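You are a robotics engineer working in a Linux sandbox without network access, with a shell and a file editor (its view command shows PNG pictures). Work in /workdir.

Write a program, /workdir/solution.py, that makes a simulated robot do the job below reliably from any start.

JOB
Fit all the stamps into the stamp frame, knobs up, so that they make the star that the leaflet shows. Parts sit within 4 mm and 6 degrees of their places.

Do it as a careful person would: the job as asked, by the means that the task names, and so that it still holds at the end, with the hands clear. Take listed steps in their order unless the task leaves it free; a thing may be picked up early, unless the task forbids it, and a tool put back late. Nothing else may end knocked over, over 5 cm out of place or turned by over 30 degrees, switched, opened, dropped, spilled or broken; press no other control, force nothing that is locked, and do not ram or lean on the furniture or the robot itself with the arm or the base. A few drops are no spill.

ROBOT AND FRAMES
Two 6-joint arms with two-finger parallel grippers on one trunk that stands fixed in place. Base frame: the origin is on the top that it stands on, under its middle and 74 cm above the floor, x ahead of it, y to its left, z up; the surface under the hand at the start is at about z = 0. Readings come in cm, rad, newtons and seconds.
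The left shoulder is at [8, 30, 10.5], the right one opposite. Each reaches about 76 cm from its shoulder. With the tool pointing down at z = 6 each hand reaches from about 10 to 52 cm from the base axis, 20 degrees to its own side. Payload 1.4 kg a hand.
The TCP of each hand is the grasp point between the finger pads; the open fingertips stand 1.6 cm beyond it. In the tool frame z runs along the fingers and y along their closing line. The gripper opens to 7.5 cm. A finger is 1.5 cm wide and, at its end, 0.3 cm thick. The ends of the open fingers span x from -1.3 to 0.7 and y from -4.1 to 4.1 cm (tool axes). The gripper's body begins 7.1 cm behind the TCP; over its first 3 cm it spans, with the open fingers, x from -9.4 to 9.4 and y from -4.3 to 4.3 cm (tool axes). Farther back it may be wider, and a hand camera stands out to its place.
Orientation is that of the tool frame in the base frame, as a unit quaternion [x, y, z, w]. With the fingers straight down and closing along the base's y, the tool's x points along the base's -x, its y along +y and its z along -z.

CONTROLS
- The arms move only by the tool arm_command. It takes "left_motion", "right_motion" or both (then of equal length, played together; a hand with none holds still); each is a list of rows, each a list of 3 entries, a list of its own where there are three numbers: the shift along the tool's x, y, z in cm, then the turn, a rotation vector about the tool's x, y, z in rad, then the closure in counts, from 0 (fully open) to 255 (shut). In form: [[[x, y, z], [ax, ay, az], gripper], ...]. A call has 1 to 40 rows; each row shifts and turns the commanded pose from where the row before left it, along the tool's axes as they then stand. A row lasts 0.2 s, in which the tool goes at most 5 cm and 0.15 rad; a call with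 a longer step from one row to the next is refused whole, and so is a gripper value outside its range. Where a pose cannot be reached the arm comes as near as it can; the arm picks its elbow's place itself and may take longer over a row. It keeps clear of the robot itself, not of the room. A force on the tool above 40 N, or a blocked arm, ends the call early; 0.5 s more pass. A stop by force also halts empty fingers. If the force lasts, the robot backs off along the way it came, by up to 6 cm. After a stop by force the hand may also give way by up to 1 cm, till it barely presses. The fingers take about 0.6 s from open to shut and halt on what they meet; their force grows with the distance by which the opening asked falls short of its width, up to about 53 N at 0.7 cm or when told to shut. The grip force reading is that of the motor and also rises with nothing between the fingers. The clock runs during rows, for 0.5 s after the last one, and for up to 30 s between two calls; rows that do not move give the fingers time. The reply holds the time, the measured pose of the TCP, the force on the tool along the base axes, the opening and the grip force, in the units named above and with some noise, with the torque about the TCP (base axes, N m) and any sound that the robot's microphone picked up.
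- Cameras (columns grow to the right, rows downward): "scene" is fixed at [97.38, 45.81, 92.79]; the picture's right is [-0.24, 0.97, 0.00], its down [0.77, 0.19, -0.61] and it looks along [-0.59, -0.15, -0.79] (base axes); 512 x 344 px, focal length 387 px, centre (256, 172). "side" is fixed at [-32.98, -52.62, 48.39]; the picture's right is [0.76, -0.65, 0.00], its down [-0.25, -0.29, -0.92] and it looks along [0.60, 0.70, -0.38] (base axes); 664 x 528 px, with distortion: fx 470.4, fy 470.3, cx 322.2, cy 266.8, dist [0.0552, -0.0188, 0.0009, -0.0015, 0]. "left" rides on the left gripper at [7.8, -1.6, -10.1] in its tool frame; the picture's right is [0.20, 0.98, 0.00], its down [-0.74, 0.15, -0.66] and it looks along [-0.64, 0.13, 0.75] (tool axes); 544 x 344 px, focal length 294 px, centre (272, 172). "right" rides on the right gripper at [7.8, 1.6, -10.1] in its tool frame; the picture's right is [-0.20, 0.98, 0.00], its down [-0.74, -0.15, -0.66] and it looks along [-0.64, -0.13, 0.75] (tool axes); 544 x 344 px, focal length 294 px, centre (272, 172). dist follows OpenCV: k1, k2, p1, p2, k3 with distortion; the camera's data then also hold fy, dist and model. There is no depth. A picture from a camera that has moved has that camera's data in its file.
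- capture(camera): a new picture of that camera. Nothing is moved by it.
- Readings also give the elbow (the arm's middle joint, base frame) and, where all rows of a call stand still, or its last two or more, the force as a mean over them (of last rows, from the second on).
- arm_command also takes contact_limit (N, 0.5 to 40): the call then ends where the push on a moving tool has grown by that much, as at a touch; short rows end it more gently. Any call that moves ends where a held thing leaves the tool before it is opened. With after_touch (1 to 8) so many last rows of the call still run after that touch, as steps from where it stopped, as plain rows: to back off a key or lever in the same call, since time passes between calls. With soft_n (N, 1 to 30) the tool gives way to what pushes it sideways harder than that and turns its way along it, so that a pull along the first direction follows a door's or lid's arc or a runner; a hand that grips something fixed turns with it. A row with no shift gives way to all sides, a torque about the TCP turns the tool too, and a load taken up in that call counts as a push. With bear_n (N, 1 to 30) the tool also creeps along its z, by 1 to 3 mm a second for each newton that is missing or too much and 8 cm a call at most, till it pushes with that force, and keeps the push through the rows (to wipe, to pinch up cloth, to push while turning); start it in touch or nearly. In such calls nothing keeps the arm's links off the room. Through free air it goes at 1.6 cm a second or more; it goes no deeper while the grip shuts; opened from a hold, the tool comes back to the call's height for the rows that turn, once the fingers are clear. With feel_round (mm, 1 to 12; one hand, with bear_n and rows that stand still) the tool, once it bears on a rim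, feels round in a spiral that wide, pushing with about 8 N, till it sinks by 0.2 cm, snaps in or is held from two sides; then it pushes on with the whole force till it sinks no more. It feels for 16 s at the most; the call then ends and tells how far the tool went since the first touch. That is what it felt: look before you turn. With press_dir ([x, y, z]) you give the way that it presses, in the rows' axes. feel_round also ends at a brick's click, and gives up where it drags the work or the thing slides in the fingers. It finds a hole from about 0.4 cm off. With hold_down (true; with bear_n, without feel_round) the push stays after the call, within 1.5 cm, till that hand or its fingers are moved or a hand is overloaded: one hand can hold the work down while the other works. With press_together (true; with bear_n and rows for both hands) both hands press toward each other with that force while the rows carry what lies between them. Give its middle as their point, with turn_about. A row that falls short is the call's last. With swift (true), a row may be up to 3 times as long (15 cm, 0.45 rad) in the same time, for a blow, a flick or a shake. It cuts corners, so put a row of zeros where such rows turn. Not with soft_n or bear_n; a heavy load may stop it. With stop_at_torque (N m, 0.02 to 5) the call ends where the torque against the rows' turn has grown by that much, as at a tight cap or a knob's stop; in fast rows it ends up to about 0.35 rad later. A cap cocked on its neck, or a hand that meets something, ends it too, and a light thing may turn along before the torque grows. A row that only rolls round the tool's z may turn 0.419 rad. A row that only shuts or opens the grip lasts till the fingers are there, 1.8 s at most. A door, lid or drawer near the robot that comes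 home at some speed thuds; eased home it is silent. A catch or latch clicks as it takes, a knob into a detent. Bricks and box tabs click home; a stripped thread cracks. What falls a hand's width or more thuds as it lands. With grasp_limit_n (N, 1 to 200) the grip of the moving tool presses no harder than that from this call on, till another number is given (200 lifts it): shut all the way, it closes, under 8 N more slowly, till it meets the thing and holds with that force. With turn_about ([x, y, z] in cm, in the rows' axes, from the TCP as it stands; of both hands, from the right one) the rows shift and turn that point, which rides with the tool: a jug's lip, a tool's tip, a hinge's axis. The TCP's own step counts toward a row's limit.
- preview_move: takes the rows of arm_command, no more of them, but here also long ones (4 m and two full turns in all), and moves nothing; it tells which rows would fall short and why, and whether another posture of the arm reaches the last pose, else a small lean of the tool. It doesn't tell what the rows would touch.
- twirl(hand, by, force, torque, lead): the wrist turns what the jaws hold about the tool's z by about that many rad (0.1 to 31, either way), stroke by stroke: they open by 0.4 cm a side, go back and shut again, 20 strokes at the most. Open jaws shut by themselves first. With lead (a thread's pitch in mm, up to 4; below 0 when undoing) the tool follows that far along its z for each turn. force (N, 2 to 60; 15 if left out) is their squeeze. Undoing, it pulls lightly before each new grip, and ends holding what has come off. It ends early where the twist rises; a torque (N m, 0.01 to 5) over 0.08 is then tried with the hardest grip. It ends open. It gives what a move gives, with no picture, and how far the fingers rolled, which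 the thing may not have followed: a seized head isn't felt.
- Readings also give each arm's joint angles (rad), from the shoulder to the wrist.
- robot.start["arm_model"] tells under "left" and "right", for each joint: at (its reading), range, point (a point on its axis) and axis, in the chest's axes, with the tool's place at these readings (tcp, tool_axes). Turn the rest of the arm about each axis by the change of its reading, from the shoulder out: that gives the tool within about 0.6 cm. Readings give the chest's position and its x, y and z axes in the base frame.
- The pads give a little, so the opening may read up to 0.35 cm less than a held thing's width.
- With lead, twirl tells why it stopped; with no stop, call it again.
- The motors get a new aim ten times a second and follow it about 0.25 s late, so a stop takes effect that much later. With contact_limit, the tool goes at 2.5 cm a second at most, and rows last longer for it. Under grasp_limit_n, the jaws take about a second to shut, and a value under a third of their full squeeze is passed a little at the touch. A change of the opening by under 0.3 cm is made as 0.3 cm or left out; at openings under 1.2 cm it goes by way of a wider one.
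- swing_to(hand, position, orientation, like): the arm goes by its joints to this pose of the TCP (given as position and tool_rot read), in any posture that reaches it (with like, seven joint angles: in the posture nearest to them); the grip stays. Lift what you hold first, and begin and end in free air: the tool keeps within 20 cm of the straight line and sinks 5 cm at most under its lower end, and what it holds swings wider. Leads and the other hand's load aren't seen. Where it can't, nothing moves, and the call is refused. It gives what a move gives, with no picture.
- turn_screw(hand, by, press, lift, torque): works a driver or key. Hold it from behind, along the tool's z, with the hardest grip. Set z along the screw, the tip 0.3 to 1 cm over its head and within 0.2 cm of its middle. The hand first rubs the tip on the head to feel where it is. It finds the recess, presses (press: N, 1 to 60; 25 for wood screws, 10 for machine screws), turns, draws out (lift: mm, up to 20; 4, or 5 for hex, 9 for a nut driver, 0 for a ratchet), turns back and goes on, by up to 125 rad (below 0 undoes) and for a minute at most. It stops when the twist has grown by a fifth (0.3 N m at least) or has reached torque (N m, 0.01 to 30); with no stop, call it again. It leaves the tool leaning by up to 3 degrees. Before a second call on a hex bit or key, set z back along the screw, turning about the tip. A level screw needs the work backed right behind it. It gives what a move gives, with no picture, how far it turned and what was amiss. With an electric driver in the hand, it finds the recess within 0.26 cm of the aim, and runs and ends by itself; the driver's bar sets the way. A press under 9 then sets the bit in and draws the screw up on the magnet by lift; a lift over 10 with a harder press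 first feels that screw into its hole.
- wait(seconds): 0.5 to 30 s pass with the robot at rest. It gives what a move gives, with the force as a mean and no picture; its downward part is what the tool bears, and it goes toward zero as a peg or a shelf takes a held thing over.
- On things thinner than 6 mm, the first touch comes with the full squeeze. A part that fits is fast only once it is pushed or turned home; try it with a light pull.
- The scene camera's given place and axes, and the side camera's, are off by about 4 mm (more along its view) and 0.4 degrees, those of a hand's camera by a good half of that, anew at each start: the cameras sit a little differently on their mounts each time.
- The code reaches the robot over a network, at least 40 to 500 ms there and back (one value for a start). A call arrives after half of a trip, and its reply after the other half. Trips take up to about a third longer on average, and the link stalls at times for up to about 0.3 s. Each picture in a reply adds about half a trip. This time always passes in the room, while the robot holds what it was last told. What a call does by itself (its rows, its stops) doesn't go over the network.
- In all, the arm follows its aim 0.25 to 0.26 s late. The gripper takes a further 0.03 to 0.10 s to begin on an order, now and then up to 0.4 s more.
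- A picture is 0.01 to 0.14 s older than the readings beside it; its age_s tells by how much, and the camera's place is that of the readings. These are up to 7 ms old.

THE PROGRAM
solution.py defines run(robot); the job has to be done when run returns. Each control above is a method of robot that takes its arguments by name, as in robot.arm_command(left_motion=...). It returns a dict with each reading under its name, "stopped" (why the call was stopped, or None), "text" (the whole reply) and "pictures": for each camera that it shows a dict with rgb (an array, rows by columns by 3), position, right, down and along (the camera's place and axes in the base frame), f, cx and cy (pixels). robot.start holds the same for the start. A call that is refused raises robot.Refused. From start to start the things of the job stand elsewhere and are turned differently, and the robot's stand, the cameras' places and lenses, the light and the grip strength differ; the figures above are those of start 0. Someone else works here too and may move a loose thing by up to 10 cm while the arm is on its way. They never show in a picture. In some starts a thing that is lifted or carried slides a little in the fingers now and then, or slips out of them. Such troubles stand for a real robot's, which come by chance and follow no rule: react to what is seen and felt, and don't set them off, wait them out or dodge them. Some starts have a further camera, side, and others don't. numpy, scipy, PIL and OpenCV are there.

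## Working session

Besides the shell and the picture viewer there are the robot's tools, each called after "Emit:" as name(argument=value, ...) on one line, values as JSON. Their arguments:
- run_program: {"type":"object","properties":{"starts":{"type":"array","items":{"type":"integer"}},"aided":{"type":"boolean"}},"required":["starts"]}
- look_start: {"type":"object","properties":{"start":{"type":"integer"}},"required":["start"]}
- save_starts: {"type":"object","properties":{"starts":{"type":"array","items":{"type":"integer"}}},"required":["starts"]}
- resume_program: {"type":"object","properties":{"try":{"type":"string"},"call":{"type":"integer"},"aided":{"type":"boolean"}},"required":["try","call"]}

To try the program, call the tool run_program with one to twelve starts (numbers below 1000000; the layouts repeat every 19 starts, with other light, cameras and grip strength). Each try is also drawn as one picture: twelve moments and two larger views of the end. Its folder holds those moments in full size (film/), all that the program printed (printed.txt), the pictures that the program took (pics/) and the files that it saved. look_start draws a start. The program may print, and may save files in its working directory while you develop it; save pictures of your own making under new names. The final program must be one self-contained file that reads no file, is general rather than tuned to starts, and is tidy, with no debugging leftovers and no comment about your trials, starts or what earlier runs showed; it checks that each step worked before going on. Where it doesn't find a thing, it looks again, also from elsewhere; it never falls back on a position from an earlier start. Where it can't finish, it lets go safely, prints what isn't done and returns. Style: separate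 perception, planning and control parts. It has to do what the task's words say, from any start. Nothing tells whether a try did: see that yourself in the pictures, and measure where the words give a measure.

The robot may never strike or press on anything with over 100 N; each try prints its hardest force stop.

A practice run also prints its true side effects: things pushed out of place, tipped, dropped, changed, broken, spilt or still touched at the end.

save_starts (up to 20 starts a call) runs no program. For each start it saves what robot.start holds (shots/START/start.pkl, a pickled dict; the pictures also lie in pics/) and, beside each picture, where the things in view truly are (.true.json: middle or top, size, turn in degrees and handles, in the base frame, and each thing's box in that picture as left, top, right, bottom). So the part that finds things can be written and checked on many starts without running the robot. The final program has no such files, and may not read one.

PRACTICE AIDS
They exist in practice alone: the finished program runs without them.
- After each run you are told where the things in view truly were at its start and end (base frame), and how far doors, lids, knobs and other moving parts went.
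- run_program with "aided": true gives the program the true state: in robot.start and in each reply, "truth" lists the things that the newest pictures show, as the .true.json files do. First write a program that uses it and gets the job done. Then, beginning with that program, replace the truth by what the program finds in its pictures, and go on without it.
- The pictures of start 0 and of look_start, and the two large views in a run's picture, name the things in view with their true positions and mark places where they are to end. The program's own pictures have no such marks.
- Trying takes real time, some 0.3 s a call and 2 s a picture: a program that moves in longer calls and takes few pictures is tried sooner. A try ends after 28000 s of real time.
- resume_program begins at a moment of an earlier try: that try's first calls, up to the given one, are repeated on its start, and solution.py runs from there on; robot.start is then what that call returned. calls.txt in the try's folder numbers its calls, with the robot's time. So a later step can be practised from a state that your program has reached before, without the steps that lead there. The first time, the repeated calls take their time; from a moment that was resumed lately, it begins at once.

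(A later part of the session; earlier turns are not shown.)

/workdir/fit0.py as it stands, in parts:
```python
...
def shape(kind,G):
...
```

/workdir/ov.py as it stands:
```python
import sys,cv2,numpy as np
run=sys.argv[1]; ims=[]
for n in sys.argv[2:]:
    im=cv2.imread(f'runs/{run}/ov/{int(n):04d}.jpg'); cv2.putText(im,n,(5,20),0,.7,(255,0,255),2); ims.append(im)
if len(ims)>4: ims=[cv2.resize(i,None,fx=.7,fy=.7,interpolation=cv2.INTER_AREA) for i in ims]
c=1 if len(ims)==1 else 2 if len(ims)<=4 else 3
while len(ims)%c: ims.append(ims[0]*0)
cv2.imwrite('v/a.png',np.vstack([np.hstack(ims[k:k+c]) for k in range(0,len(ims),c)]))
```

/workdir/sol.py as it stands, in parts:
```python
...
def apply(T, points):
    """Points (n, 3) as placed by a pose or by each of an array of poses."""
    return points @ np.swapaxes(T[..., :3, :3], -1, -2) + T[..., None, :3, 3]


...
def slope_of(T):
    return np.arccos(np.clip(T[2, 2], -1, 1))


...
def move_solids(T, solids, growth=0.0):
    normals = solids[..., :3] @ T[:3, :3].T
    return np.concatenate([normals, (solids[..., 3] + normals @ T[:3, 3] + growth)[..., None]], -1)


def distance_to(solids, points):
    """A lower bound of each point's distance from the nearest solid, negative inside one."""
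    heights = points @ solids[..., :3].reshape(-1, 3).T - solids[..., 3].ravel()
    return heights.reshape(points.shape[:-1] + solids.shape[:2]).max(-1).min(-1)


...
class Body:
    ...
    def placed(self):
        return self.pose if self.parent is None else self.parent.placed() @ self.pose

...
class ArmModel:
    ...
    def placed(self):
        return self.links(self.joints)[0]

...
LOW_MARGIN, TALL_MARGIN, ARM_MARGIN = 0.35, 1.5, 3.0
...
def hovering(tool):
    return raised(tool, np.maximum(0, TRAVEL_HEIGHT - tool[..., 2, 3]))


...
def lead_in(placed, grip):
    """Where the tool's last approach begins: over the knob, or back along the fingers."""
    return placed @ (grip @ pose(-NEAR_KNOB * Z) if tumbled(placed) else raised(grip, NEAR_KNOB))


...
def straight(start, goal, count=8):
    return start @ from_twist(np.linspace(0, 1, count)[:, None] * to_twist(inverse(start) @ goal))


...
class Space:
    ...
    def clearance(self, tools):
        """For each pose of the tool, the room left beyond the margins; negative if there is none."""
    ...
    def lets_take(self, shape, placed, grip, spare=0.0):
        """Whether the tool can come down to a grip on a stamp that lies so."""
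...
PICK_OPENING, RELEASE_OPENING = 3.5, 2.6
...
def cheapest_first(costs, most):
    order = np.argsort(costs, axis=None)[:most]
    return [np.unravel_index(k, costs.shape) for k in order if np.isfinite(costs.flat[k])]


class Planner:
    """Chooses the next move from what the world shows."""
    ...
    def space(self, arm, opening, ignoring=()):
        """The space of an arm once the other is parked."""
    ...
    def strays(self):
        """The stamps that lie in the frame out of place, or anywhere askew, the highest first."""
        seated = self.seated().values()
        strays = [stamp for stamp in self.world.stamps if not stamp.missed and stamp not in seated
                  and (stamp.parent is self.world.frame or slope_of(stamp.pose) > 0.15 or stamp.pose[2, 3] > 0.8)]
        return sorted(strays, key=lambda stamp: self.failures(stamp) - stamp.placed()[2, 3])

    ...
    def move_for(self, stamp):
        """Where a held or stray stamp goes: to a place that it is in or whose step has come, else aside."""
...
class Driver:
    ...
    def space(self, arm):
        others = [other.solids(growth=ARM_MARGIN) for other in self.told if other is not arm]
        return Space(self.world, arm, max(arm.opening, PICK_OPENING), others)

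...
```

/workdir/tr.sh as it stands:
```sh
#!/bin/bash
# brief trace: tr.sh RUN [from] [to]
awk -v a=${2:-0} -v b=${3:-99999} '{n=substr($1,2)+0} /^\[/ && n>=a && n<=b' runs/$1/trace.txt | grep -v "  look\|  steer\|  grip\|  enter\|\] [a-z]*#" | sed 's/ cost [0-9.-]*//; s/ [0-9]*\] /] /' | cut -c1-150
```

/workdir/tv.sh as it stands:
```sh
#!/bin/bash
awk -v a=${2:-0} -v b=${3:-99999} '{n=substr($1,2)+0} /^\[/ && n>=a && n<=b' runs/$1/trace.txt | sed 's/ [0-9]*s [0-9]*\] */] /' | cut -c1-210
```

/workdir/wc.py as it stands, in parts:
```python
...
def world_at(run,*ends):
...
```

```bash
cd /workdir; for s in 1011 1012 1013 1014; do echo == $s; ./tr.sh 015_start$s | grep "DROP\|TRUTH" | cut -c1-140; done
```

```text
== 1011
[209 312s] DROP white#168(26.8,-16.9,7.59,80/4.0)
[225 341s] DROP white#168(35.8,-6.7,7.82,-10/3.9)
[228 343s] TRUTH large triangle stamp[37.7, -1.2, 1.2]t124
[381 801s] TRUTH large triangle stamp[30.2, 8.7, 1.8]t90
[501 979s] DROP white#168(31.3,-23.7,7.39,-10/4.3)
[504 981s] TRUTH large triangle stamp[23.7, -16.3, 4.6]t61
[533 1038s] DROP white#168(24.8,-16.5,8.07,80/3.5)
[550 1066s] DROP white#168(28.5,-13.3,7.55,80/4.1)
[553 1068s] TRUTH large triangle stamp[33.3, -15.4, 4.0]t122
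[668 1424s] TRUTH large triangle stamp[16.8, -54.9, 2.5]t90
[771 1613s] DROP white#162(25.2,-7.1,7.76,81/3.9)
[774 1615s] TRUTH large triangle stamp[25.3, -2.3, 2.6]t31
[787 1642s] DROP white#162(38.9,-28.9,7.74,80/8.6)
[842 1716s] DROP red#78(30.1,-14.1,7.36,-54/3.9)
[845 1718s] TRUTH small triangle stamp[25.0, -18.8, 1.6]t90
[908 1819s] DROP red#102(30.9,-11.5,8.35,-144/6.6)
[911 1821s] TRUTH small triangle stamp[44.0, 14.5, 0.0]t90
[1017 2005s] DROP red#108(28.4,-12.6,7.92,-53/7.3)
[1020 2008s] TRUTH small triangle stamp[44.0, 14.5, 0.0]t90 small triangle stamp[30.7, 3.9, 0.0]t90
[1031 2033s] DROP red#78(31.2,-8.3,7.52,126/0.2)
[1034 2036s] TRUTH small triangle stamp[27.0, -2.8, 0.0]t90 small triangle stamp[44.0, 14.5, 0.0]t90 small triangle stamp[30.0, 4.6, 0.0]t90
[1089 2167s] TRUTH small triangle stamp[27.0, -2.8, 0.0]t90 small triangle stamp[44.0, 14.5, 0.0]t90
[1109 2208s] TRUTH small triangle stamp[27.0, -2.8, 0.0]t90
[1121 2231s] DROP red#78(32.2,-16.8,7.80,126/4.2)
[1135 2260s] DROP red#102(33.9,-20.4,7.62,-143/0.2)
[1138 2262s] TRUTH small triangle stamp[27.0, -2.8, 0.0]t90 small triangle stamp[34.9, -18.7, 7.6]t0
[1148 2280s] DROP red#78(26.5,-20.2,7.86,-143/3.9)
[1151 2282s] TRUTH small triangle stamp[27.0, -2.8, 0.0]t90 small triangle stamp[29.2, -24.2, 4.2]t124
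[1164 2321s] DROP red#78(21.2,-15.5,7.82,-54/8.0)
[1167 2323s] TRUTH small triangle stamp[27.0, -2.8, 0.0]t90 small triangle stamp[29.2, -24.2, 4.2]t123 small triangle stamp[13.0, -14.4, 1.3
[1290 2604s] TRUTH small triangle stamp[29.2, -24.2, 4.2]t123 small triangle stamp[13.0, -14.4, 1.3]t95
[1307 2643s] TRUTH small triangle stamp[27.1, -23.4, 3.8]t111 small triangle stamp[13.0, -14.4, 1.3]t95
[1327 2671s] TRUTH small triangle stamp[25.2, -41.7, 2.1]t111 small triangle stamp[13.0, -14.4, 1.3]t95
[1404 2794s] TRUTH small triangle stamp[26.0, -40.4, 2.5]t90 small triangle stamp[13.0, -14.4, 1.3]t95
[1427 2826s] TRUTH small triangle stamp[13.0, -14.4, 1.3]t95
== 1012
[57 105s] DROP blue#180(31.1,24.8,7.27,1/3.6)
[244 341s] DROP white#174(28.4,10.4,7.22,-178/4.0)
[247 344s] TRUTH large triangle stamp[33.4, 14.0, 3.4]t90
[321 452s] DROP white#174(27.7,13.9,7.77,-90/3.5)
[429 607s] DROP white#138(32.5,31.3,7.72,-178/3.8)
[432 610s] TRUTH large triangle stamp[33.0, 28.8, 3.9]t15
[479 676s] DROP red#132(28.6,19.9,7.75,46/4.1)
[482 678s] TRUTH small triangle stamp[27.1, 17.5, 5.2]t0
[555 770s] DROP red#120(31.3,16.6,7.79,45/0.8)
[623 854s] DROP red#84(38.3,21.5,7.33,47/4.1)
[641 877s] DROP red#84(23.1,25.5,7.92,46/3.3)
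[644 879s] TRUTH small triangle stamp[18.6, 24.3, 0.0]t90
[663 912s] TRUTH small triangle stamp[18.7, 37.7, 0.0]t90
[697 961s] DROP red#84(28.2,15.4,7.54,46/3.7)
[700 964s] TRUTH small triangle stamp[15.2, 18.4, 0.0]t90
[1458 2194s] DROP teal#168(44.3,16.8,7.92,-43/4.1)
[1461 2196s] TRUTH small triangle stamp[50.1, 20.6, 0.4]t114
[2793 4379s] TRUTH small triangle stamp[49.7, 20.6, 0.6]t94
== 1013
[87 171s] DROP blue#72(35.2,2.9,7.20,3/8.7)
[103 195s] DROP blue#72(39.5,9.4,7.67,3/3.8)
[210 373s] DROP blue#180(33.6,6.4,7.61,93/4.0)
[349 592s] DROP white#114(34.3,11.1,8.42,93/6.7)
[543 938s] DROP teal#138(23.9,5.9,7.44,-133/4.2)
[559 971s] DROP teal#150(23.9,0.8,7.89,139/0.3)
[562 974s] TRUTH small triangle stamp[13.2, 0.9, 0.0]t90
[727 1253s] DROP yellow#156(25.5,15.4,7.38,92/3.7)
== 1014
[47 72s] DROP blue#144(22.3,36.5,7.89,91/3.5)
[118 147s] DROP blue#72(30.6,33.4,7.60,1/7.6)
[215 247s] DROP white#96(31.7,16.2,7.51,89/4.2)
[218 250s] TRUTH large triangle stamp[29.6, 21.1, 4.1]t25
[232 279s] DROP white#108(29.3,32.1,8.06,-89/3.0)
[235 281s] TRUTH large triangle stamp[28.8, 34.0, 3.8]t9 large triangle stamp[29.6, 21.1, 4.1]t24
[249 308s] DROP white#108(20.5,27.2,7.72,180/3.6)
[252 310s] TRUTH large triangle stamp[29.6, 21.1, 4.1]t24
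[420 502s] DROP red#102(24.8,35.3,7.46,-134/8.3)
[423 504s] TRUTH small triangle stamp[17.8, 44.1, 0.0]t90
[435 528s] DROP red#180(32.6,24.0,7.04,46/8.3)
[438 530s] TRUTH small triangle stamp[25.9, 26.8, 4.1]t90 small triangle stamp[17.8, 44.1, 0.0]t90
[461 572s] TRUTH small triangle stamp[17.8, 44.1, 0.0]t90
[666 814s] DROP teal#90(31.2,19.0,7.64,-44/3.5)
[669 816s] TRUTH small triangle stamp[30.0, 21.4, 2.7]t84
[690 852s] TRUTH small triangle stamp[30.0, 21.7, 2.7]t84
```

```bash
cd /workdir; ./tv.sh 015_start1014 664 720 | cut -c1-200; cat wc.py rp.py
```

```text
[664] look l [29.54  6.03 10.68] teH94 fr100 bl83 te63 le94 |  teal#90(29.8,5.9,7.06,-43/0.2) [-0.18  0.    0.61]
[664] PUT left teal#90(29.8,5.9,7.06,-43/0.2) tilt 10 cost 0.12 -> [ 3.39 -6.77]
[666] DROP teal#90(31.2,19.0,7.64,-44/3.5)
[667] SETBACK the stamp has slipped out
[669] TRUTH small triangle stamp[30.0, 21.4, 2.7]t84
[669] look l [30.78 19.16 16.49] fr100 re81 wh95 te90 bl85 te64 le88 bl59 wh61 | MISSED teal#90(31.0,19.0,1.60,-44/0.0)  
[671] FOUND teal#90(32.1,22.4,3.79,-59/82.7) 1 0.82 0.96 [30.2  21.86  4.04]
[671] look l [27.34 21.55 14.14] fr100 re92 wh93 re85 bl75 wh94 te65 le82 bl61 wh75 re77 te75 te*82 |   
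[673] FOUND teal#90(32.2,22.4,3.63,-59/82.7) 2 0.82 0.82 [30.27 21.85  3.89]
[673] look l [15.83 19.06 12.97] fr89 bl85 re92 wh84 ye95 wh91 te82 bl84 re76 wh92 te77 le100 |   
[673] ADJUST left white#108(27.6,19.9,1.59,1/0.0) tilt 10 cost -2.25 -> [-0.   -8.47]
[675] FOUND teal#90(32.2,22.4,3.58,-59/82.8) 3 0.75 0.79 [30.32 21.84  3.83]
[675] look l [25.08 17.96 11.15] fr94 wh82 re93 re81 bl85 bl94 wh96 te84 wh95 re98 wh88 bl82 le94 te75 |   
[677] FOUND teal#90(32.2,22.4,3.58,-59/82.9) 4 0.76 0.71 [30.32 21.84  3.83]
[677] look l [27.27 19.47  8.26] fr90 re83 bl87 wh89 wh94 re91 te96 bl89 wh93 re97 wh85 bl85 le93 te76 |   
[682] grip 0 1.25
[683] look l [27.4  19.96  5.04] bl88 whH86 re81 bl88 wh89 re94 bl85 le100 fr82 wh79 |  white#108(27.5,20.0,1.62,1/0.3) [-0.01 -0.02  0.38]
[687] look l [27.54 19.79  5.18] fr85 bl91 whH85 re86 bl91 wh94 re100 wh82 le100 bl79 |  white#108(27.6,19.8,1.76,1/0.3) [-0.01 -0.01  0.37]
[687] steer 0.069 tol 0.07
[688] grip 2.6 2.54
[690] TRUTH small triangle stamp[30.0, 21.7, 2.7]t84
[690] FOUND teal#90(32.1,22.3,3.62,-60/82.8) 5 0.73 0.85 [30.22 21.84  3.87]
[690] look l [25.48 18.2  11.24] fr83 wh86 re85 bl87 bl89 wh92 wh95 re95 wh85 bl78 le94 te73 re76 |   
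[690] PLACED white off [-0.05  0.02] 0.1 of 13
[690] ADJUST left red#180(24.0,21.8,1.59,47/0.0) tilt 10 cost -1.9 -> [-3.39 -6.77]
[692] FOUND teal#90(32.2,22.4,3.54,-60/83.0) 6 0.83 0.77 [30.29 21.93  3.78]
[692] look l [21.76 23.54 11.28] re87 te83 bl96 wh100 wh88 re100 re91 wh94 bl77 ye100 le86 fr83 wh78 re72 te71 |   
[694] FOUND teal#90(32.2,22.5,3.53,-60/83.0) 7 0.75 0.87 [30.3  21.94  3.77]
[694] look l [23.98 22.16  8.26] fr86 re91 bl89 wh91 re89 ye100 le77 wh79 te75 re63 te74 bl78 |   
[698] grip 0 1.25
[699] FOUND teal#90(32.2,22.5,3.53,-60/83.0) 8 0.67 0.5 [30.31 21.95  3.77]
[699] look l [23.92 22.01  4.98] fr90 reH88 re81 wh88 ye100 te80 le88 te67 bl79 te68 |  red#180(24.1,21.9,1.62,48/0.3) [-0.13 -0.04  0.34]
[704] FOUND teal#90(32.2,22.5,3.53,-60/83.0) 9 0.71 0.5 [30.32 21.95  3.77]
[704] look l [23.96 21.49  5.15] fr100 reH88 re83 wh85 ye100 le80 te71 bl77 te69 |  red#180(24.1,21.4,1.79,46/0.1) [-0.12 -0.04  0.34]
[704] steer 0.051 tol 0.07
[705] grip 2.6 2.54
[707] FOUND teal#90(32.2,22.5,3.52,-60/83.0) 10 0.79 0.88 [30.32 21.99  3.77]
[707] look l [22.08 22.72 11.3 ] re87 bl96 wh91 re92 wh99 ye98 le77 fr75 wh79 te79 re75 te75 bl75 |   
[707] PLACED red off [-0.03  0.06] 1.1 of 13
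[707] PICK left teal#114(65.7,62.5,-0.01,-170/0.2) tilt 55 cost 6.36 -> [40.   50.32]
[709] look l [53.2  58.61 11.81] te90 |   
[711] look l [63.78 62.41  7.64] te92 |   
[715] grip 0 1.25
[717] look l [63.   61.52 10.2 ] teH78 |  teal#114(63.7,61.7,6.65,-170/0.4) [-0.04 -0.08  0.92]
[717] RELAY left teal#114(63.7,61.7,6.65,-170/0.4) tilt 55 cost 1.73 -> [40.   50.32]
[719] look l [29.32 44.8  11.21] teH81 bl90 le83 |  teal#114(28.8,44.4,7.65,-160/23.0) [-0.04 -0.08  0.92]
# cached world states of a run
import pickle,os; from rp import *
SH={'frame':FRAME,'leaflet':LEAFLET,**STAMPS}
class P(pickle.Pickler):
    def persistent_id(s,o): return next((k for k,v in SH.items() if v is o),None) if isinstance(o,Shape) else None
class U(pickle.Unpickler):
    def persistent_load(s,k): return SH[k]
def world_at(run,*ends):
    os.makedirs('cache',exist_ok=True); f=lambda e:f'cache/{run}_{e}.pkl'
    todo=[e for e in ends if not os.path.exists(f(e))]
    if todo:
        def on(i,w,look,r):
            if i in todo:
                with open(f(i),'wb') as h: P(h).dump(w)
        replay(run,max(todo)+1,on)
    ws=[U(open(f(e),'rb')).load() for e in ends]
    return ws[0] if len(ws)==1 else ws
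if __name__=='__main__': world_at(sys.argv[1],*map(int,sys.argv[2:]))
# replays a run's log through a fresh World, grips included
import sys,time; from viz import *; from logs import load
np.set_printoptions(precision=2,suppress=True,linewidth=200)
def replay(run,end=None,on_look=None,before_look=None):
    L=load(f'runs/{run}/log.pkl'); S=L[0][2]; w=World(S); closure={s:0 for s in w.arms}
    def obs(i,side,r):
        if before_look: before_look(i,w,side,r)
        look=w.observe(w.arms[side],r['pictures'][side])
        if on_look: on_look(i,w,look,r)
    for side in w.arms: obs(0,side,S)
    for i,(n,kw,r,dt,note) in enumerate(L[1:end],1):
        if n=='arm_command':
            for side,arm in w.arms.items():
                rows=kw.get(side+'_motion')
                if rows and rows[0][2]<255 and w.held_by(arm): w.put_down(w.held_by(arm))
                arm.opening=r[side+'_grip_width']; arm.moved_to(read_pose(r,side))
                if rows and rows[-1][2]==255 and not w.held_by(arm) and .7<arm.opening<1.9 and w.stamps:
                    s=min(w.stamps,key=lambda s:norm(s.placed()[:3,3]+3*Z-arm.placed()[:3,3]))
                    if norm(s.placed()[:3,3]+3*Z-arm.placed()[:3,3])<2: w.take_up(s,arm)
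                if w.held_by(arm) and arm.opening<.7: w.lose(w.held_by(arm))
        if n=='capture' and kw['camera'] in w.arms: obs(i,kw['camera'],r)
    return w
```

```bash
cd /workdir; python ov.py 015_start1014 669 672 690 692 2>&1 | tail -1; ls runs/015_start1014/ov | awk -F. '$1>660' | tr '\n' ' '
```

```text
ValueError: all the input arrays must have same number of dimensions, but the array at index 0 has 3 dimension(s) and the array at index 1 has 1 dimension(s)
0664.jpg 0669.jpg 0671.jpg 0673.jpg 0675.jpg 0677.jpg 0683.jpg 0687.jpg 0690.jpg 0692.jpg 0694.jpg 0699.jpg 0704.jpg 0707.jpg 0709.jpg 0711.jpg 0717.jpg 0719.jpg 0724.jpg 0727.jpg 0729.jpg 0731.jpg 0736.jpg 0738.jpg 0741.jpg 0743.jpg 0745.jpg 0750.jpg 0752.jpg 0755.jpg 0758.jpg 0760.jpg 0764.jpg 0766.jpg 0770.jpg 0774.jpg 0777.jpg 0780.jpg 0782.jpg 0786.jpg 0788.jpg 0792.jpg 0794.jpg 0799.jpg 0801.jpg 0803.jpg 0806.jpg 
```

```bash
cd /workdir; python ov.py 015_start1014 671 673 675 690; ./tv.sh 015_start1014 719 810 | grep -v "look\|steer\|grip" | cut -c1-150 | head -40
```

```text
[727] PICK left teal#114(40.0,50.5,0.00,-163/0.0) tilt 10 cost 0.4 -> [-3.39  6.77]
[736] PUT left teal#114(39.8,50.5,7.24,-163/1.0) tilt 10 cost 0.15 -> [-3.39  6.77]
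[738] FOUND teal#90(32.3,22.4,3.52,-60/83.0) 11 0.75 0.78 [30.35 21.92  3.76]
[741] FOUND teal#90(32.3,22.4,3.51,-60/83.0) 12 0.71 0.86 [30.36 21.92  3.76]
[743] FOUND teal#90(32.3,22.5,3.50,-60/83.1) 13 0.79 0.89 [30.37 21.95  3.74]
[743] enter 0.35
[745] FOUND teal#90(32.3,22.5,3.50,-60/83.2) 14 0.73 0.95 [30.36 21.96  3.74]
[750] FOUND teal#90(32.3,22.5,3.50,-60/83.2) 15 0.74 0.95 [30.36 21.97  3.74]
[752] FOUND teal#90(32.3,22.5,3.50,-60/83.3) 16 0.71 0.96 [30.36 21.95  3.74]
[755] FOUND teal#90(32.3,22.5,3.50,-60/83.3) 17 0.76 0.79 [30.36 21.95  3.74]
[755] PLACED teal off [ 0.02 -0.03] 0.2 of 14
[755] PICK right teal#120(54.3,-16.3,-0.01,60/0.0) tilt 35 cost 2.96 -> [30.    4.22]
[764] RELAY right teal#120(54.2,-16.3,6.70,59/0.8) tilt 35 cost 1.36 -> [30.    4.22]
[766] FOUND teal#90(32.2,22.5,3.52,-60/83.3) 18 0.69 0.85 [30.32 21.95  3.76]
[770] FOUND teal#90(32.2,22.5,3.55,-60/83.3) 19 0.81 0.79 [30.28 21.98  3.78]
[774] FOUND teal#90(32.2,22.5,3.55,-60/83.2) 20 0.7 0.79 [30.27 21.99  3.79]
[777] FOUND teal#90(32.2,22.5,3.55,-60/83.2) 21 0.64 0.84 [30.27 21.95  3.79]
[777] PICK left teal#120(29.9,4.2,0.00,100/0.0) tilt 10 cost 0.61 -> [-6.77 -3.39]
[786] PUT left teal#120(30.1,4.3,7.06,101/0.2) tilt 10 cost 0.31 -> [-6.77 -3.39]
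[788] FOUND teal#90(32.2,22.5,3.56,-60/83.3) 22 0.81 0.76 [30.26 21.96  3.8 ]
[792] FOUND teal#90(32.2,22.5,3.57,-60/83.3) 23 0.83 0.79 [30.26 21.96  3.8 ]
[794] FOUND teal#90(32.2,22.5,3.57,-60/83.4) 24 0.82 0.82 [30.29 22.    3.8 ]
[794] enter 0.36
[799] FOUND teal#90(32.2,22.5,3.58,-60/83.4) 25 0.83 0.87 [30.27 22.01  3.81]
[801] FOUND teal#90(32.2,22.5,3.58,-60/83.5) 26 0.81 0.77 [30.27 21.98  3.81]
[803] FOUND teal#90(32.2,22.5,3.58,-60/83.5) 27 0.84 0.76 [30.26 21.98  3.81]
[806] FOUND teal#90(32.2,22.5,3.58,-60/83.5) 28 0.83 0.75 [30.25 21.96  3.81]
[806] PLACED teal off [-0.03  0.  ] -0.3 of 15
[806] SETBACK no stamp can be fetched
[806] SETBACK no stamp can be fetched
[806] SETBACK no stamp can be fetched
[806] SETBACK no stamp can be fetched
[806] SETBACK no stamp can be fetched
[806] SETBACK no stamp can be fetched
[806] SETBACK no stamp can be fetched
[806] SETBACK no stamp can be fetched
[806] SETBACK no stamp can be fetched
[806] SETBACK no stamp can be fetched
[806] SETBACK no stamp can be fetched
[806] SETBACK no stamp can be fetched
```

View /workdir/v/a.png

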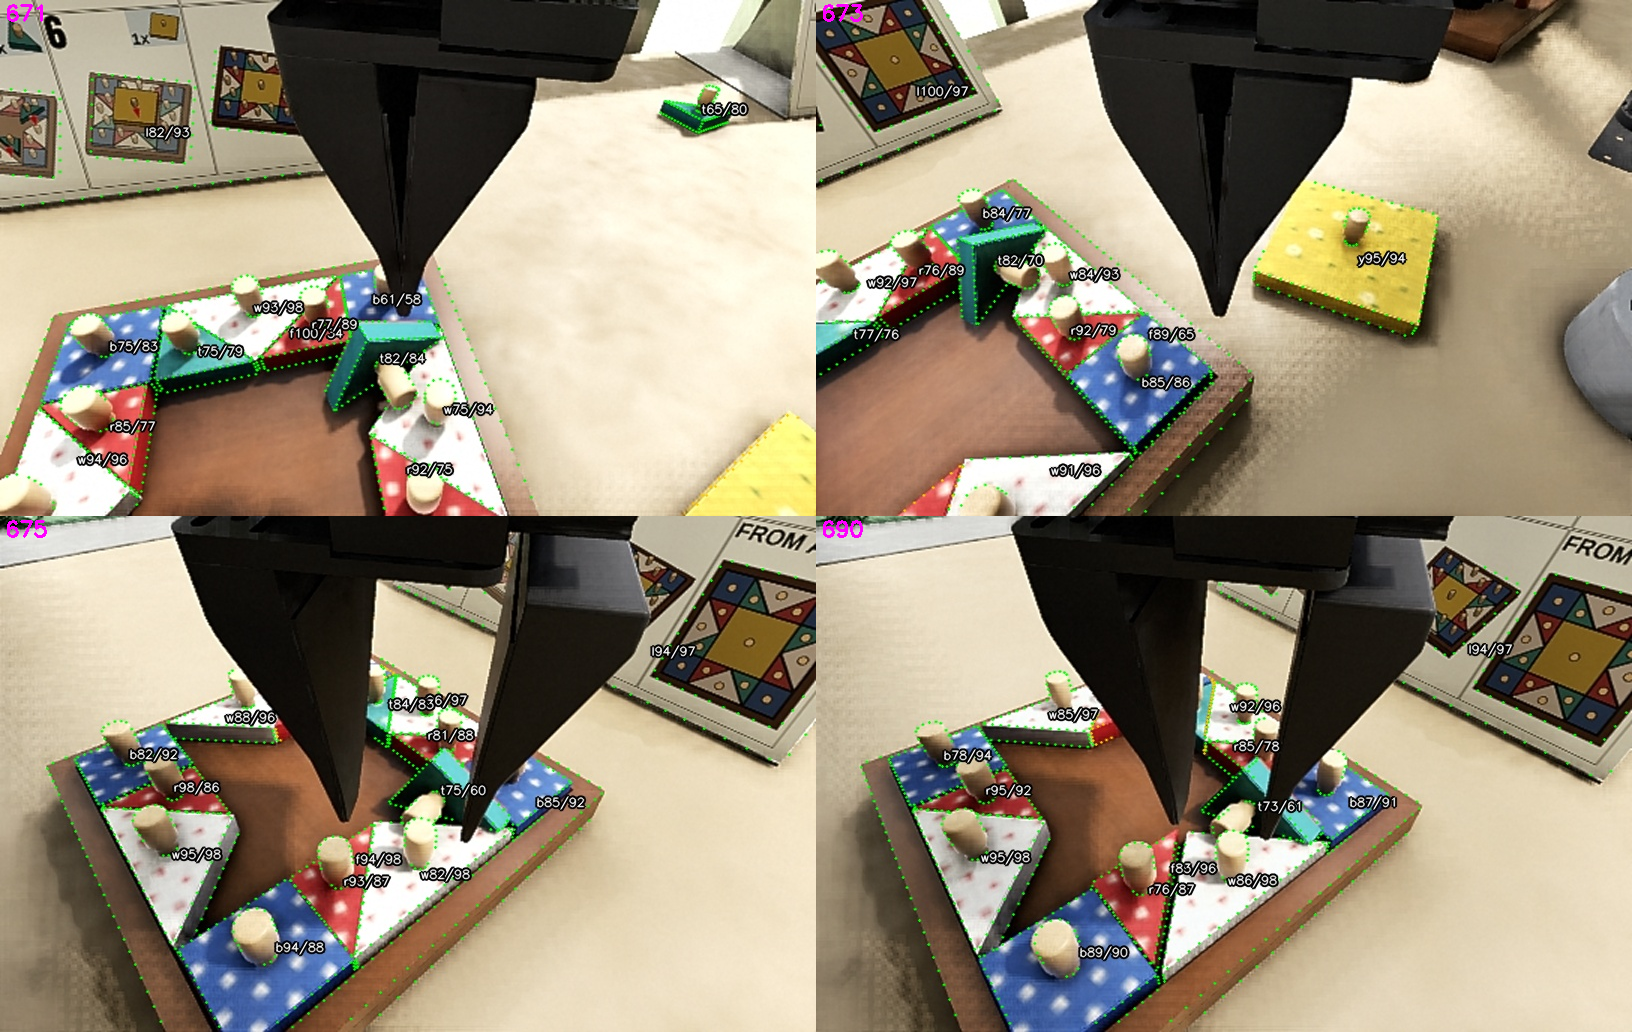

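```bash
cd /workdir; export OMP_NUM_THREADS=1; (timeout 560 python wc.py 015_start1014 673 806 > o1.txt 2>&1 &); timeout 560 python -c "
print(1)"; ./tv.sh 015_start1012 1455 1500 | grep -v steer | cut -c1-180 | head -30; ./tv.sh 015_start1012 2760 2800 | cut -c1-180 | tail -22;  ./tr.sh 015_start1012 1450 4200 | grep -v "no stamp can\|LACKING" | head -30
```

```text
1
[1456] look l [13.82 -4.5  10.75] fr96 te93 wh90 re85 bl82 te75 wh82 ye86 teH77 |  teal#168(14.1,-4.4,7.38,2/0.1) [-0.19 -0.01  0.36]
[1456] PUT left teal#168(14.1,-4.4,7.38,2/0.1) tilt 10 cost 0.14 -> [ 3.39 -6.77]
[1458] DROP teal#168(44.3,16.8,7.92,-43/4.1)
[1459] SETBACK the stamp has slipped out
[1461] TRUTH small triangle stamp[50.1, 20.6, 0.4]t114
[1461] look l [44.21 17.04 13.02] fr100 bl94 re92 wh99 te94 bl93 le71 | MISSED teal#168(44.2,16.9,1.62,-43/0.0)  
[1463] look l [37.39 12.76 14.8 ] fr98 bl95 re92 wh99 wh97 te91 re86 bl83 wh96 le81 | MISSED teal#168(44.2,16.9,1.62,-43/0.0)  
[1465] look l [28.91 19.57 14.04] fr85 te93 wh82 wh96 re97 bl90 te85 te77 wh88 re86 wh95 bl88 bl88 le89 re79 | MISSED teal#168(44.2,16.9,1.62,-43/0.0)  
[1467] look l [29.41 30.05 14.  ] fr92 wh91 te87 re100 bl93 re96 te79 wh87 wh92 te96 re89 ye97 re87 wh89 bl92 bl85 le94 | MISSED teal#168(44.2,16.9,1.62,-43/0.0)  
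[1469] look l [21.53 29.16 13.07] fr99 bl88 te91 re91 wh95 wh95 re94 ye98 te84 bl90 te86 re90 wh86 re95 bl88 le64 | MISSED teal#168(44.2,16.9,1.62,-43/0.0)  
[1471] look l [43.62 52.08 14.17] le93 | MISSED teal#168(44.2,16.9,1.62,-43/0.0)  
[1473] look l [22.28 59.36 14.93]  | MISSED teal#168(44.2,16.9,1.62,-43/0.0)  
[1475] look l [37.   -2.55 14.27] le97 | MISSED teal#168(44.2,16.9,1.62,-43/0.0)  
[1477] look l [15.18  6.29 14.17] fr97 bl86 re91 te81 wh97 wh95 bl88 re94 le98 | MISSED teal#168(44.2,16.9,1.62,-43/0.0)  
[1479] look l [ 21.81 -10.46  14.35]  | MISSED teal#168(44.2,16.9,1.62,-43/0.0)  
[1481] look l [14.07 20.78 12.91] fr84 wh97 re97 bl90 te90 wh90 re85 te84 bl88 ye95 le85 | MISSED teal#168(44.2,16.9,1.62,-43/0.0)  
[1483] look l [15.59 21.48 12.85] fr99 wh96 te89 bl84 re88 re85 bl87 te92 wh88 wh97 re100 re92 te85 bl86 wh92 le84 | MISSED teal#168(44.2,16.9,1.62,-43/0.0)  
[1485] look l [15.81 40.16 12.96] ye98 fr87 bl71 | MISSED teal#168(44.2,16.9,1.62,-43/0.0)  
[1487] look l [22.53 58.99 15.1 ]  | MISSED teal#168(44.2,16.9,1.62,-43/0.0)  
[1489] look l [42.58 52.2  14.03]  | MISSED teal#168(44.2,16.9,1.62,-43/0.0)  
[1491] look l [38.69 22.48 14.79] fr99 te90 wh93 bl85 re93 re92 bl94 wh95 le80 | MISSED teal#168(44.2,16.9,1.62,-43/0.0)  
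[1494] look r [ 49.2  -25.61  13.96]  | MISSED teal#168(44.2,16.9,1.62,-43/0.0)  
[1496] look r [ 29.   -17.14  13.89] fr85 bl84 le89 | MISSED teal#168(44.2,16.9,1.62,-43/0.0)  
[1498] look r [ 44.2  -14.02  14.04] le92 | MISSED teal#168(44.2,16.9,1.62,-43/0.0)  
[1500] look r [16.38  4.89 15.22] fr96 bl94 te83 wh91 re85 re87 wh92 te87 re88 bl85 wh89 re83 te89 wh86 bl73 le81 | MISSED teal#168(44.2,16.9,1.62,-43/0.0)  
[2781] LACKING ['teal']
[2781] PICK left teal#168(52.0,20.5,2.40,141/121.6) tilt 90 cost 11.02 -> [24.   1.7]
[2783] FOUND teal#168(51.5,20.9,2.98,155/123.3) 2 0.62 0.68 [49.86 20.58  1.88]
[2783] look l [42.05 18.06 10.68] fr100 bl90 re91 wh88 wh98 re89 te62 le72 |   
[2783] SETBACK the stamp lies differently than planned
[2783] PICK left teal#168(51.5,20.9,2.98,155/123.3) tilt 90 cost 12.09 -> [42.   43.69]
[2785] FOUND teal#168(51.4,21.0,3.08,157/123.5) 3 0.61 0.7 [49.77 20.67  1.98]
[2785] look l [48.94 19.13 11.2 ] fr98 bl89 wh99 te61 re80 le69 |   
[2787] FOUND teal#168(51.4,21.0,3.08,158/123.6) 4 0.64 0.77 [49.78 20.65  1.97]
[2787] look l [47.39 19.59  8.44] fr100 bl92 wh88 te64 re84 le70 |   
[2790] grip 0 0.0
[2790] SETBACK the fingers did not close on the knob
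[2791] grip 2.6 2.6
[2793] TRUTH small triangle stamp[49.7, 20.6, 0.6]t94
[2793] FOUND teal#168(51.6,20.5,2.00,-87/93.0) 1 0.92 0.87 [49.58 20.51  1.9 ]
[2793] look l [49.32 19.63 10.82] fr90 bl93 wh97 re86 te*92 |   
[2793] LACKING ['teal']
[2793] SETBACK no stamp can be fetched
[2795] FOUND teal#168(51.6,20.5,1.94,-88/93.5) 2 0.9 0.89 [49.62 20.48  1.82]
[2795] look l [36.98 15.68 14.83] fr100 bl95 wh94 re92 re88 wh93 te92 te90 bl81 le77 |   
[2797] look l [17.87 27.03 13.15] fr98 bl89 wh100 te92 wh97 bl83 re79 ye91 le98 |   
[2799] look l [39.92 53.94 13.93]  |   
[1456 2189s] PUT left teal#168(14.1,-4.4,7.38,2/0.1) tilt 10 -> [ 3.39 -6.77]
[1458 2194s] DROP teal#168(44.3,16.8,7.92,-43/4.1)
[1459 2195s] SETBACK the stamp has slipped out
[1461 2196s] TRUTH small triangle stamp[50.1, 20.6, 0.4]t114
[2769 4338s] FOUND teal#168(52.0,20.5,2.40,141/121.5) 1 0.75 0.57 [50.3  20.21  1.35]
[2781 4362s] PICK left teal#168(52.0,20.5,2.40,141/121.6) tilt 90 -> [24.   1.7]
[2783 4365s] FOUND teal#168(51.5,20.9,2.98,155/123.3) 2 0.62 0.68 [49.86 20.58  1.88]
[2783 4365s] SETBACK the stamp lies differently than planned
[2783 4365s] PICK left teal#168(51.5,20.9,2.98,155/123.3) tilt 90 -> [42.   43.69]
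[2785 4368s] FOUND teal#168(51.4,21.0,3.08,157/123.5) 3 0.61 0.7 [49.77 20.67  1.98]
[2787 4371s] FOUND teal#168(51.4,21.0,3.08,158/123.6) 4 0.64 0.77 [49.78 20.65  1.97]
[2790 4376s] SETBACK the fingers did not close on the knob
[2793 4379s] TRUTH small triangle stamp[49.7, 20.6, 0.6]t94
[2793 4379s] FOUND teal#168(51.6,20.5,2.00,-87/93.0) 1 0.92 0.87 [49.58 20.51  1.9 ]
[2795 4389s] FOUND teal#168(51.6,20.5,1.94,-88/93.5) 2 0.9 0.89 [49.62 20.48  1.82]
[2805 4405s] FOUND teal#168(51.7,20.5,1.83,-88/93.5) 3 0.8 0.5 [49.7  20.46  1.71]
[2818 4428s] FOUND teal#168(51.7,20.5,1.86,-88/93.9) 4 0.83 0.5 [49.67 20.47  1.73]
[2835 4458s] FOUND teal#168(51.7,20.5,1.86,-88/93.7) 5 0.88 0.88 [49.68 20.47  1.73]
[2846 4478s] FOUND teal#168(51.7,20.5,1.86,-88/93.9) 6 0.87 0.5 [49.67 20.47  1.73]
[2848 4481s] FOUND teal#168(51.7,20.5,1.86,-88/94.0) 7 0.87 0.56 [49.68 20.47  1.72]
[2875 4527s] FOUND teal#168(51.7,20.5,1.86,-88/93.9) 8 0.91 0.82 [49.68 20.47  1.72]
[2884 4547s] FOUND teal#168(51.7,20.5,1.85,-88/93.9) 9 0.92 0.5 [49.68 20.47  1.72]
[2890 4561s] FOUND teal#168(51.7,20.5,1.86,-88/93.9) 10 0.72 0.7 [49.68 20.47  1.72]
[2896 4569s] FOUND teal#168(51.7,20.5,1.85,-88/94.0) 11 0.84 0.83 [49.68 20.47  1.71]
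[2911 4592s] FOUND teal#168(51.7,20.5,1.86,-88/94.0) 12 0.92 0.82 [49.68 20.47  1.72]
[2917 4600s] FOUND teal#168(51.7,20.5,1.86,-88/94.0) 13 0.76 0.5 [49.68 20.47  1.72]
[2934 4625s] FOUND teal#168(51.7,20.5,1.86,-88/94.1) 14 0.9 0.5 [49.68 20.47  1.72]
[2936 4628s] FOUND teal#168(51.7,20.5,1.86,-88/94.1) 15 0.85 0.83 [49.68 20.47  1.71]
[2940 4633s] FOUND teal#168(51.7,20.5,1.86,-88/94.1) 16 0.85 0.83 [49.68 20.47  1.71]
[2949 4647s] FOUND teal#168(51.7,20.5,1.86,-88/94.1) 17 0.86 0.57 [49.68 20.47  1.72]
```

```bash
cd /workdir; export OMP_NUM_THREADS=1; (timeout 2400 python wc.py 015_start1012 1461 1463 2769 2795 > o2.txt 2>&1 &); sleep 240; cat o1.txt; ls cache | tail -30
```

```text
f_013_start1009_910.pkl
f_013_start1009_912.pkl
f_013_start1009_914.pkl
f_013_start1009_916.pkl
f_013_start1009_918.pkl
f_013_start1009_920.pkl
f_013_start1009_922.pkl
f_013_start1009_924.pkl
f_013_start1009_926.pkl
f_013_start1009_928.pkl
f_013_start1009_930.pkl
f_013_start1009_932.pkl
f_013_start1009_934.pkl
f_013_start1009_936.pkl
f_013_start1009_939.pkl
f_013_start1009_941.pkl
f_013_start1009_944.pkl
f_013_start1009_946.pkl
f_013_start1009_948.pkl
f_013_start1009_950.pkl
f_013_start1009_952.pkl
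f_013_start1009_954.pkl
f_013_start1009_956.pkl
f_013_start1009_958.pkl
f_013_start1010_599.pkl
f_013_start1010_601.pkl
f_013_start1010_733.pkl
f_013_start1010_735.pkl
f_013_start1010_737.pkl
f_013_start1010_739.pkl
```

```bash
cd /workdir; python ov.py 015_start1012 1461 1463 2783 2793
```

```text
(no output)
```

View /workdir/v/a.png

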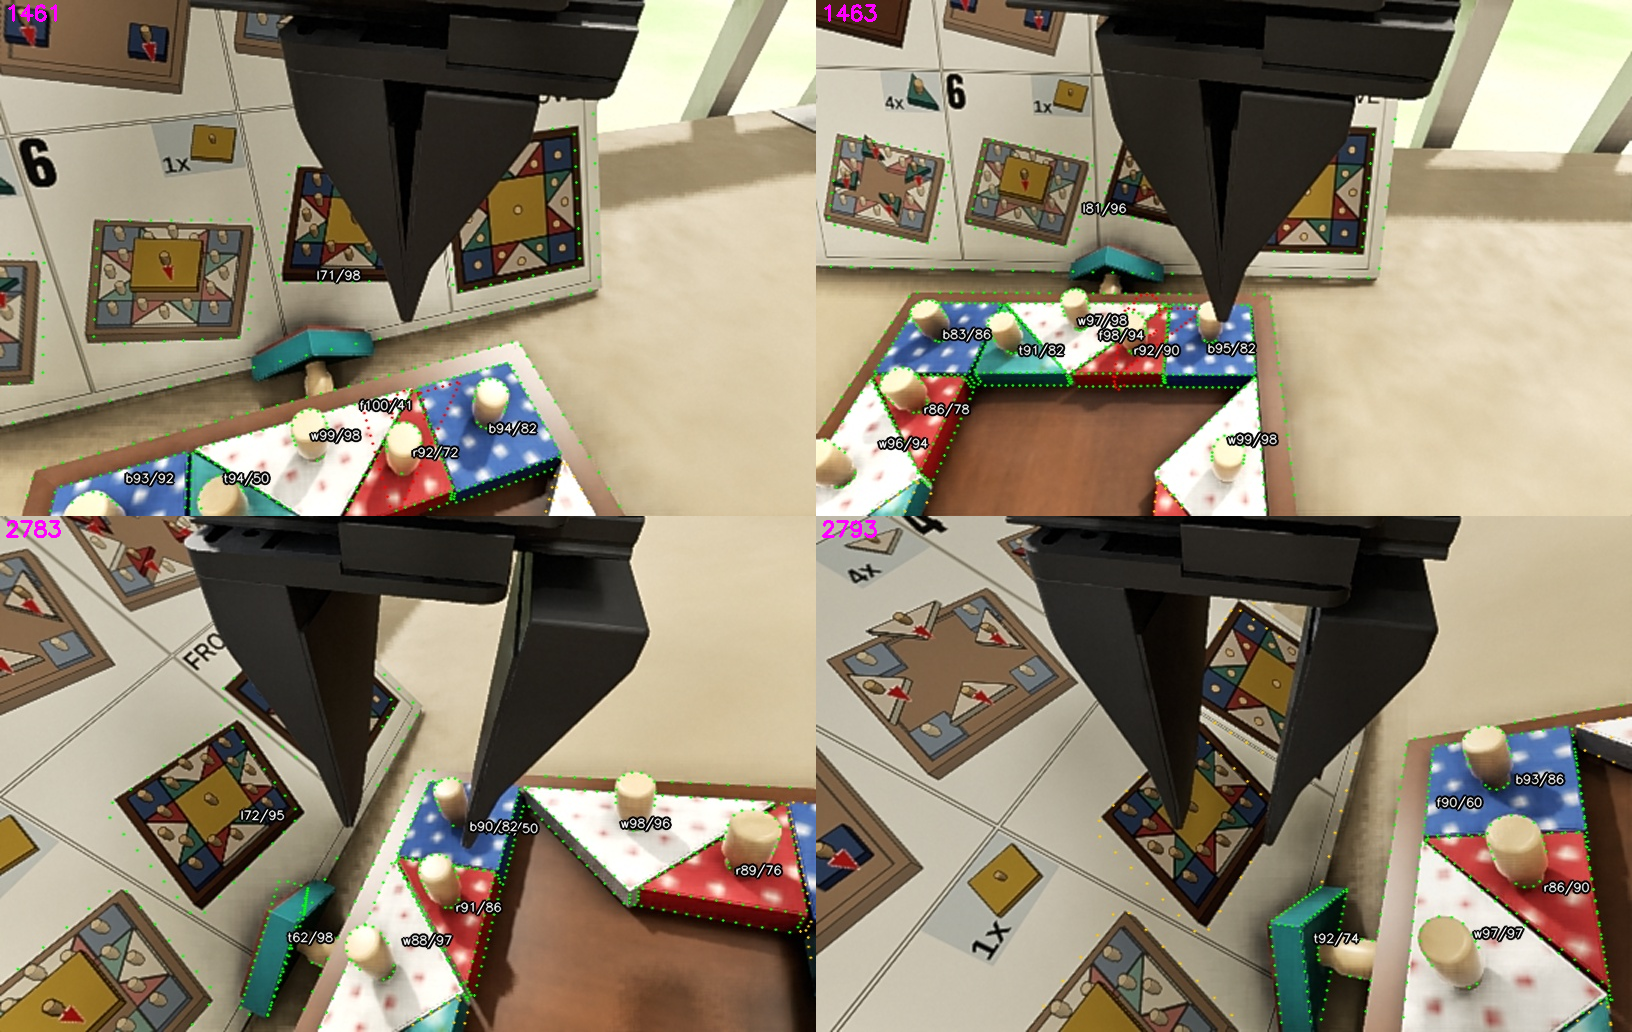

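```bash
cd /workdir; ./tr.sh 015_start1011 1160 3400 | grep -v "no stamp can\|LACKING" | awk '!/FOUND/ || ++n%6==1' | head -50; ls cache | grep 015
```

```text
[1162 2315s] PUT left red#78(25.3,-15.9,8.39,-98/0.8) tilt 20 -> [3.39 6.77]
[1164 2321s] DROP red#78(21.2,-15.5,7.82,-54/8.0)
[1165 2322s] SETBACK the stamp has slipped out
[1167 2323s] TRUTH small triangle stamp[27.0, -2.8, 0.0]t90 small triangle stamp[29.2, -24.2, 4.2]t123 small triangle stamp[13.0, -14.4, 1.3]t95
[1167 2323s] FOUND red#108(28.3,-1.5,1.19,-25/89.3) 9 0.74 0.72 [27.41 -3.31  1.21]
[1199 2401s] FOUND red#78(13.6,-12.9,2.70,5/94.5) 3 0.67 0.25 [ 12.95 -14.82   2.54]
[1249 2513s] FOUND red#78(13.6,-13.0,2.60,5/94.4) 6 0.64 0.5 [ 12.95 -14.91   2.45]
[1264 2546s] PICK left red#102(28.8,-24.2,4.35,-160/58.9) tilt 20 -> [ 6.77 -3.39]
[1271 2560s] SETBACK the red one isn't where it was expected
[1271 2560s] PICK left red#108(28.2,-1.6,1.85,-25/91.4) tilt 90 -> [32.   5.6]
[1273 2569s] FOUND red#108(28.3,-1.5,1.26,-24/89.9) 3 0.84 0.86 [27.41 -3.32  1.26]
[1280 2579s] RELAY left red#108(28.3,-1.5,9.56,-25/89.9) tilt 90 -> [24.  -0.4]
[1290 2604s] TRUTH small triangle stamp[29.2, -24.2, 4.2]t123 small triangle stamp[13.0, -14.4, 1.3]t95
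[1290 2604s] FOUND red#102(29.5,-24.0,3.29,-158/59.7) 2 0.66 0.5 [ 30.37 -22.52   4.3 ]
[1290 2604s] PICK right red#102(29.5,-24.0,3.29,-158/59.7) tilt 50 -> [ 44.   -34.41]
[1297 2621s] SETBACK the red one isn't where it was expected
[1297 2621s] PICK right red#102(29.5,-24.0,3.29,-158/59.6) tilt 60 -> [ 24.  -56.4]
[1304 2640s] SETBACK the fingers did not close on the knob
[1307 2643s] TRUTH small triangle stamp[27.1, -23.4, 3.8]t111 small triangle stamp[13.0, -14.4, 1.3]t95
[1307 2643s] PICK right red#102(28.3,-21.9,4.03,-138/110.2) tilt 90 -> [ 26.  -38.4]
[1316 2658s] RELAY right red#102(28.2,-21.8,9.07,-139/108.2) tilt 91 -> [ 26.  -38.4]
[1327 2671s] TRUTH small triangle stamp[25.2, -41.7, 2.1]t111 small triangle stamp[13.0, -14.4, 1.3]t95
[1327 2671s] PICK right red#108(23.7,0.0,-0.01,24/0.0) tilt 0 -> [-3.39 -6.77]
[1335 2685s] PUT right red#108(23.6,0.0,6.92,23/0.6) tilt 0 -> [-3.39 -6.77]
[1356 2708s] PLACED red off [-0.1  -0.02] 0.8 of 10
[1364 2726s] FOUND red#102(26.1,-40.0,1.96,-123/111.2) 1 0.75 0.7 [ 26.44 -41.86   1.24]
[1387 2765s] PICK right red#102(26.0,-40.0,2.04,-120/113.0) tilt 90 -> [ 20.   -46.41]
[1392 2779s] FOUND red#102(26.0,-40.0,2.13,-125/110.8) 4 0.88 0.84 [ 26.34 -41.79   1.42]
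[1396 2784s] RELAY right red#102(25.8,-39.9,7.82,-115/108.7) tilt 88 -> [ 26.  -38.4]
[1404 2794s] TRUTH small triangle stamp[26.0, -40.4, 2.5]t90 small triangle stamp[13.0, -14.4, 1.3]t95
[1406 2798s] PICK right red#102(26.2,-39.0,1.30,-103/89.2) tilt 80 -> [ 38.  -46.4]
[1414 2812s] RELAY right red#102(25.8,-38.8,9.42,-104/90.1) tilt 80 -> [ 24.  -46.4]
[1427 2826s] TRUTH small triangle stamp[13.0, -14.4, 1.3]t95
[1427 2826s] PICK right red#102(24.0,-46.4,0.00,-100/0.0) tilt 10 -> [3.39 6.77]
[1436 2838s] PUT right red#102(23.6,-46.3,7.29,-100/0.1) tilt 10 -> [3.39 6.77]
[1455 2858s] PLACED red off [-0.13 -0.04] -0.2 of 11
[1461 2873s] FOUND red#78(13.6,-13.0,2.66,4/94.6) 7 0.66 0.81 [ 12.95 -14.88   2.5 ]
[1548 3038s] FOUND red#78(13.6,-13.0,2.65,4/94.4) 13 0.76 0.74 [ 12.95 -14.86   2.5 ]
[1594 3128s] FOUND red#78(13.6,-13.0,2.65,4/94.3) 19 0.69 0.79 [ 12.95 -14.87   2.5 ]
[1676 3283s] FOUND red#78(13.6,-13.0,2.64,4/94.3) 25 0.73 0.5 [ 12.96 -14.87   2.49]
[1794 3508s] FOUND red#78(13.6,-13.0,2.64,4/94.2) 31 0.76 0.64 [ 12.96 -14.87   2.49]
[1838 3594s] FOUND red#78(13.6,-13.0,2.64,4/94.2) 37 0.7 0.5 [ 12.95 -14.87   2.49]
[1987 3867s] FOUND red#78(13.6,-13.0,2.64,4/94.1) 43 0.67 0.88 [ 12.96 -14.87   2.49]
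[2066 4023s] FOUND red#78(13.6,-13.0,2.64,4/94.1) 49 0.64 0.5 [ 12.95 -14.87   2.49]
[2156 4182s] FOUND red#78(13.6,-13.0,2.64,4/94.1) 55 0.69 0.25 [ 12.95 -14.87   2.49]
[2238 4338s] FOUND red#78(13.6,-13.0,2.64,4/94.1) 61 0.75 0.25 [ 12.95 -14.86   2.49]
[2316 4480s] FOUND red#78(13.6,-13.0,2.64,4/94.1) 67 0.73 0.5 [ 12.96 -14.86   2.49]
[2432 4694s] FOUND red#78(13.6,-13.0,2.64,4/94.1) 73 0.79 0.62 [ 12.96 -14.86   2.49]
[2484 4784s] FOUND red#78(13.6,-13.0,2.63,4/94.1) 79 0.69 0.25 [ 12.95 -14.86   2.49]
[2538 4881s] FOUND red#78(13.6,-13.0,2.63,4/94.1) 85 0.7 0.55 [ 12.95 -14.86   2.49]
015_start1014_673.pkl
015_start1014_806.pkl
```

```bash
cd /workdir; export OMP_NUM_THREADS=1; cat > t40.py <<'E'
from wc import *
run,n=sys.argv[1],int(sys.argv[2])
w=world_at(run,n); pl=Planner(w); w.daring=float(sys.argv[3]) if len(sys.argv)>3 else 0
for a in w.arms.values(): a.parked=False
for s in pl.strays():
    print(s.shape.name,s.placed()[:3,3],np.degrees(slope_of(s.placed())),s.missed)
    for arm in w.arms.values():
        grips,costs=pl.grips(arm,s,None); sp=pl.space(arm,PICK_OPENING,[s]); order=[k[0] for k in cheapest_first(costs,9999)]
        ok=[(r,k) for r,k in enumerate(order) if sp.lets_take(s.shape,s.placed(),grips[k])]
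        print(arm.side,len(grips),len(order),'ok',len(ok),[(r,int(k),round(costs[k],1)) for r,k in ok[:8]])
        best=[]
        for k in order:
            lead=lead_in(s.placed(),grips[k]); tools=np.vstack([straight(hovering(lead),lead,5),straight(lead,s.placed()@grips[k],4)])
            own=(distance_to(move_solids(s.placed(),s.shape.bulk),apply(tools,sp.hand[:,:3]))-sp.hand[:,3]).min()-LOW_MARGIN
            c=sp.clearance(tools).min(); best.append((min(own,c),own,c,k))
        print([np.round(b,2).tolist() for b in sorted(best)[::-1][:6]])
    t=time.time(); m=pl.move_for(s); print('move',m and (m.arm.side,m.cost),time.time()-t)
E
timeout 500 python t40.py 015_start1014 806; timeout 500 python t40.py 015_start1014 673
```

```text
teal [32.16 22.47  3.58] 83.44007749292193 False
left 720 84 ok 0 []
[[-0.07, -0.07, 0.01, 657.0], [-0.1, -0.07, -0.1, 656.0], [-0.14, -0.14, -0.14, 654.0], [-0.17, -0.17, 0.08, 655.0], [-0.21, -0.17, -0.21, 658.0], [-0.24, -0.14, -0.24, 659.0]]
right 720 182 ok 0 []
[[-0.18, -0.18, -0.14, 648.0], [-0.42, -0.42, -0.38, 710.0], [-0.53, 0.25, -0.53, 6.0], [-0.67, 0.24, -0.67, 42.0], [-0.71, 0.56, -0.71, 644.0], [-0.72, 0.56, -0.72, 642.0]]
move None 2.411071538925171
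teal [32.17 22.37  3.63] 82.55955053338334 False
left 720 93 ok 0 []
[[-0.07, -0.07, 0.03, 657.0], [-0.14, -0.14, -0.08, 654.0], [-0.17, -0.17, 0.12, 655.0], [-0.2, -0.07, -0.2, 656.0], [-0.2, -0.14, -0.2, 659.0], [-0.24, -0.17, -0.24, 658.0]]
right 720 184 ok 0 []
[[-0.18, -0.18, -0.09, 648.0], [-0.47, -0.42, -0.47, 710.0], [-0.49, 0.24, -0.49, 42.0], [-0.64, 0.25, -0.64, 78.0], [-0.65, 0.56, -0.65, 644.0], [-0.65, 0.56, -0.65, 642.0]]
move None 2.6269445419311523
```

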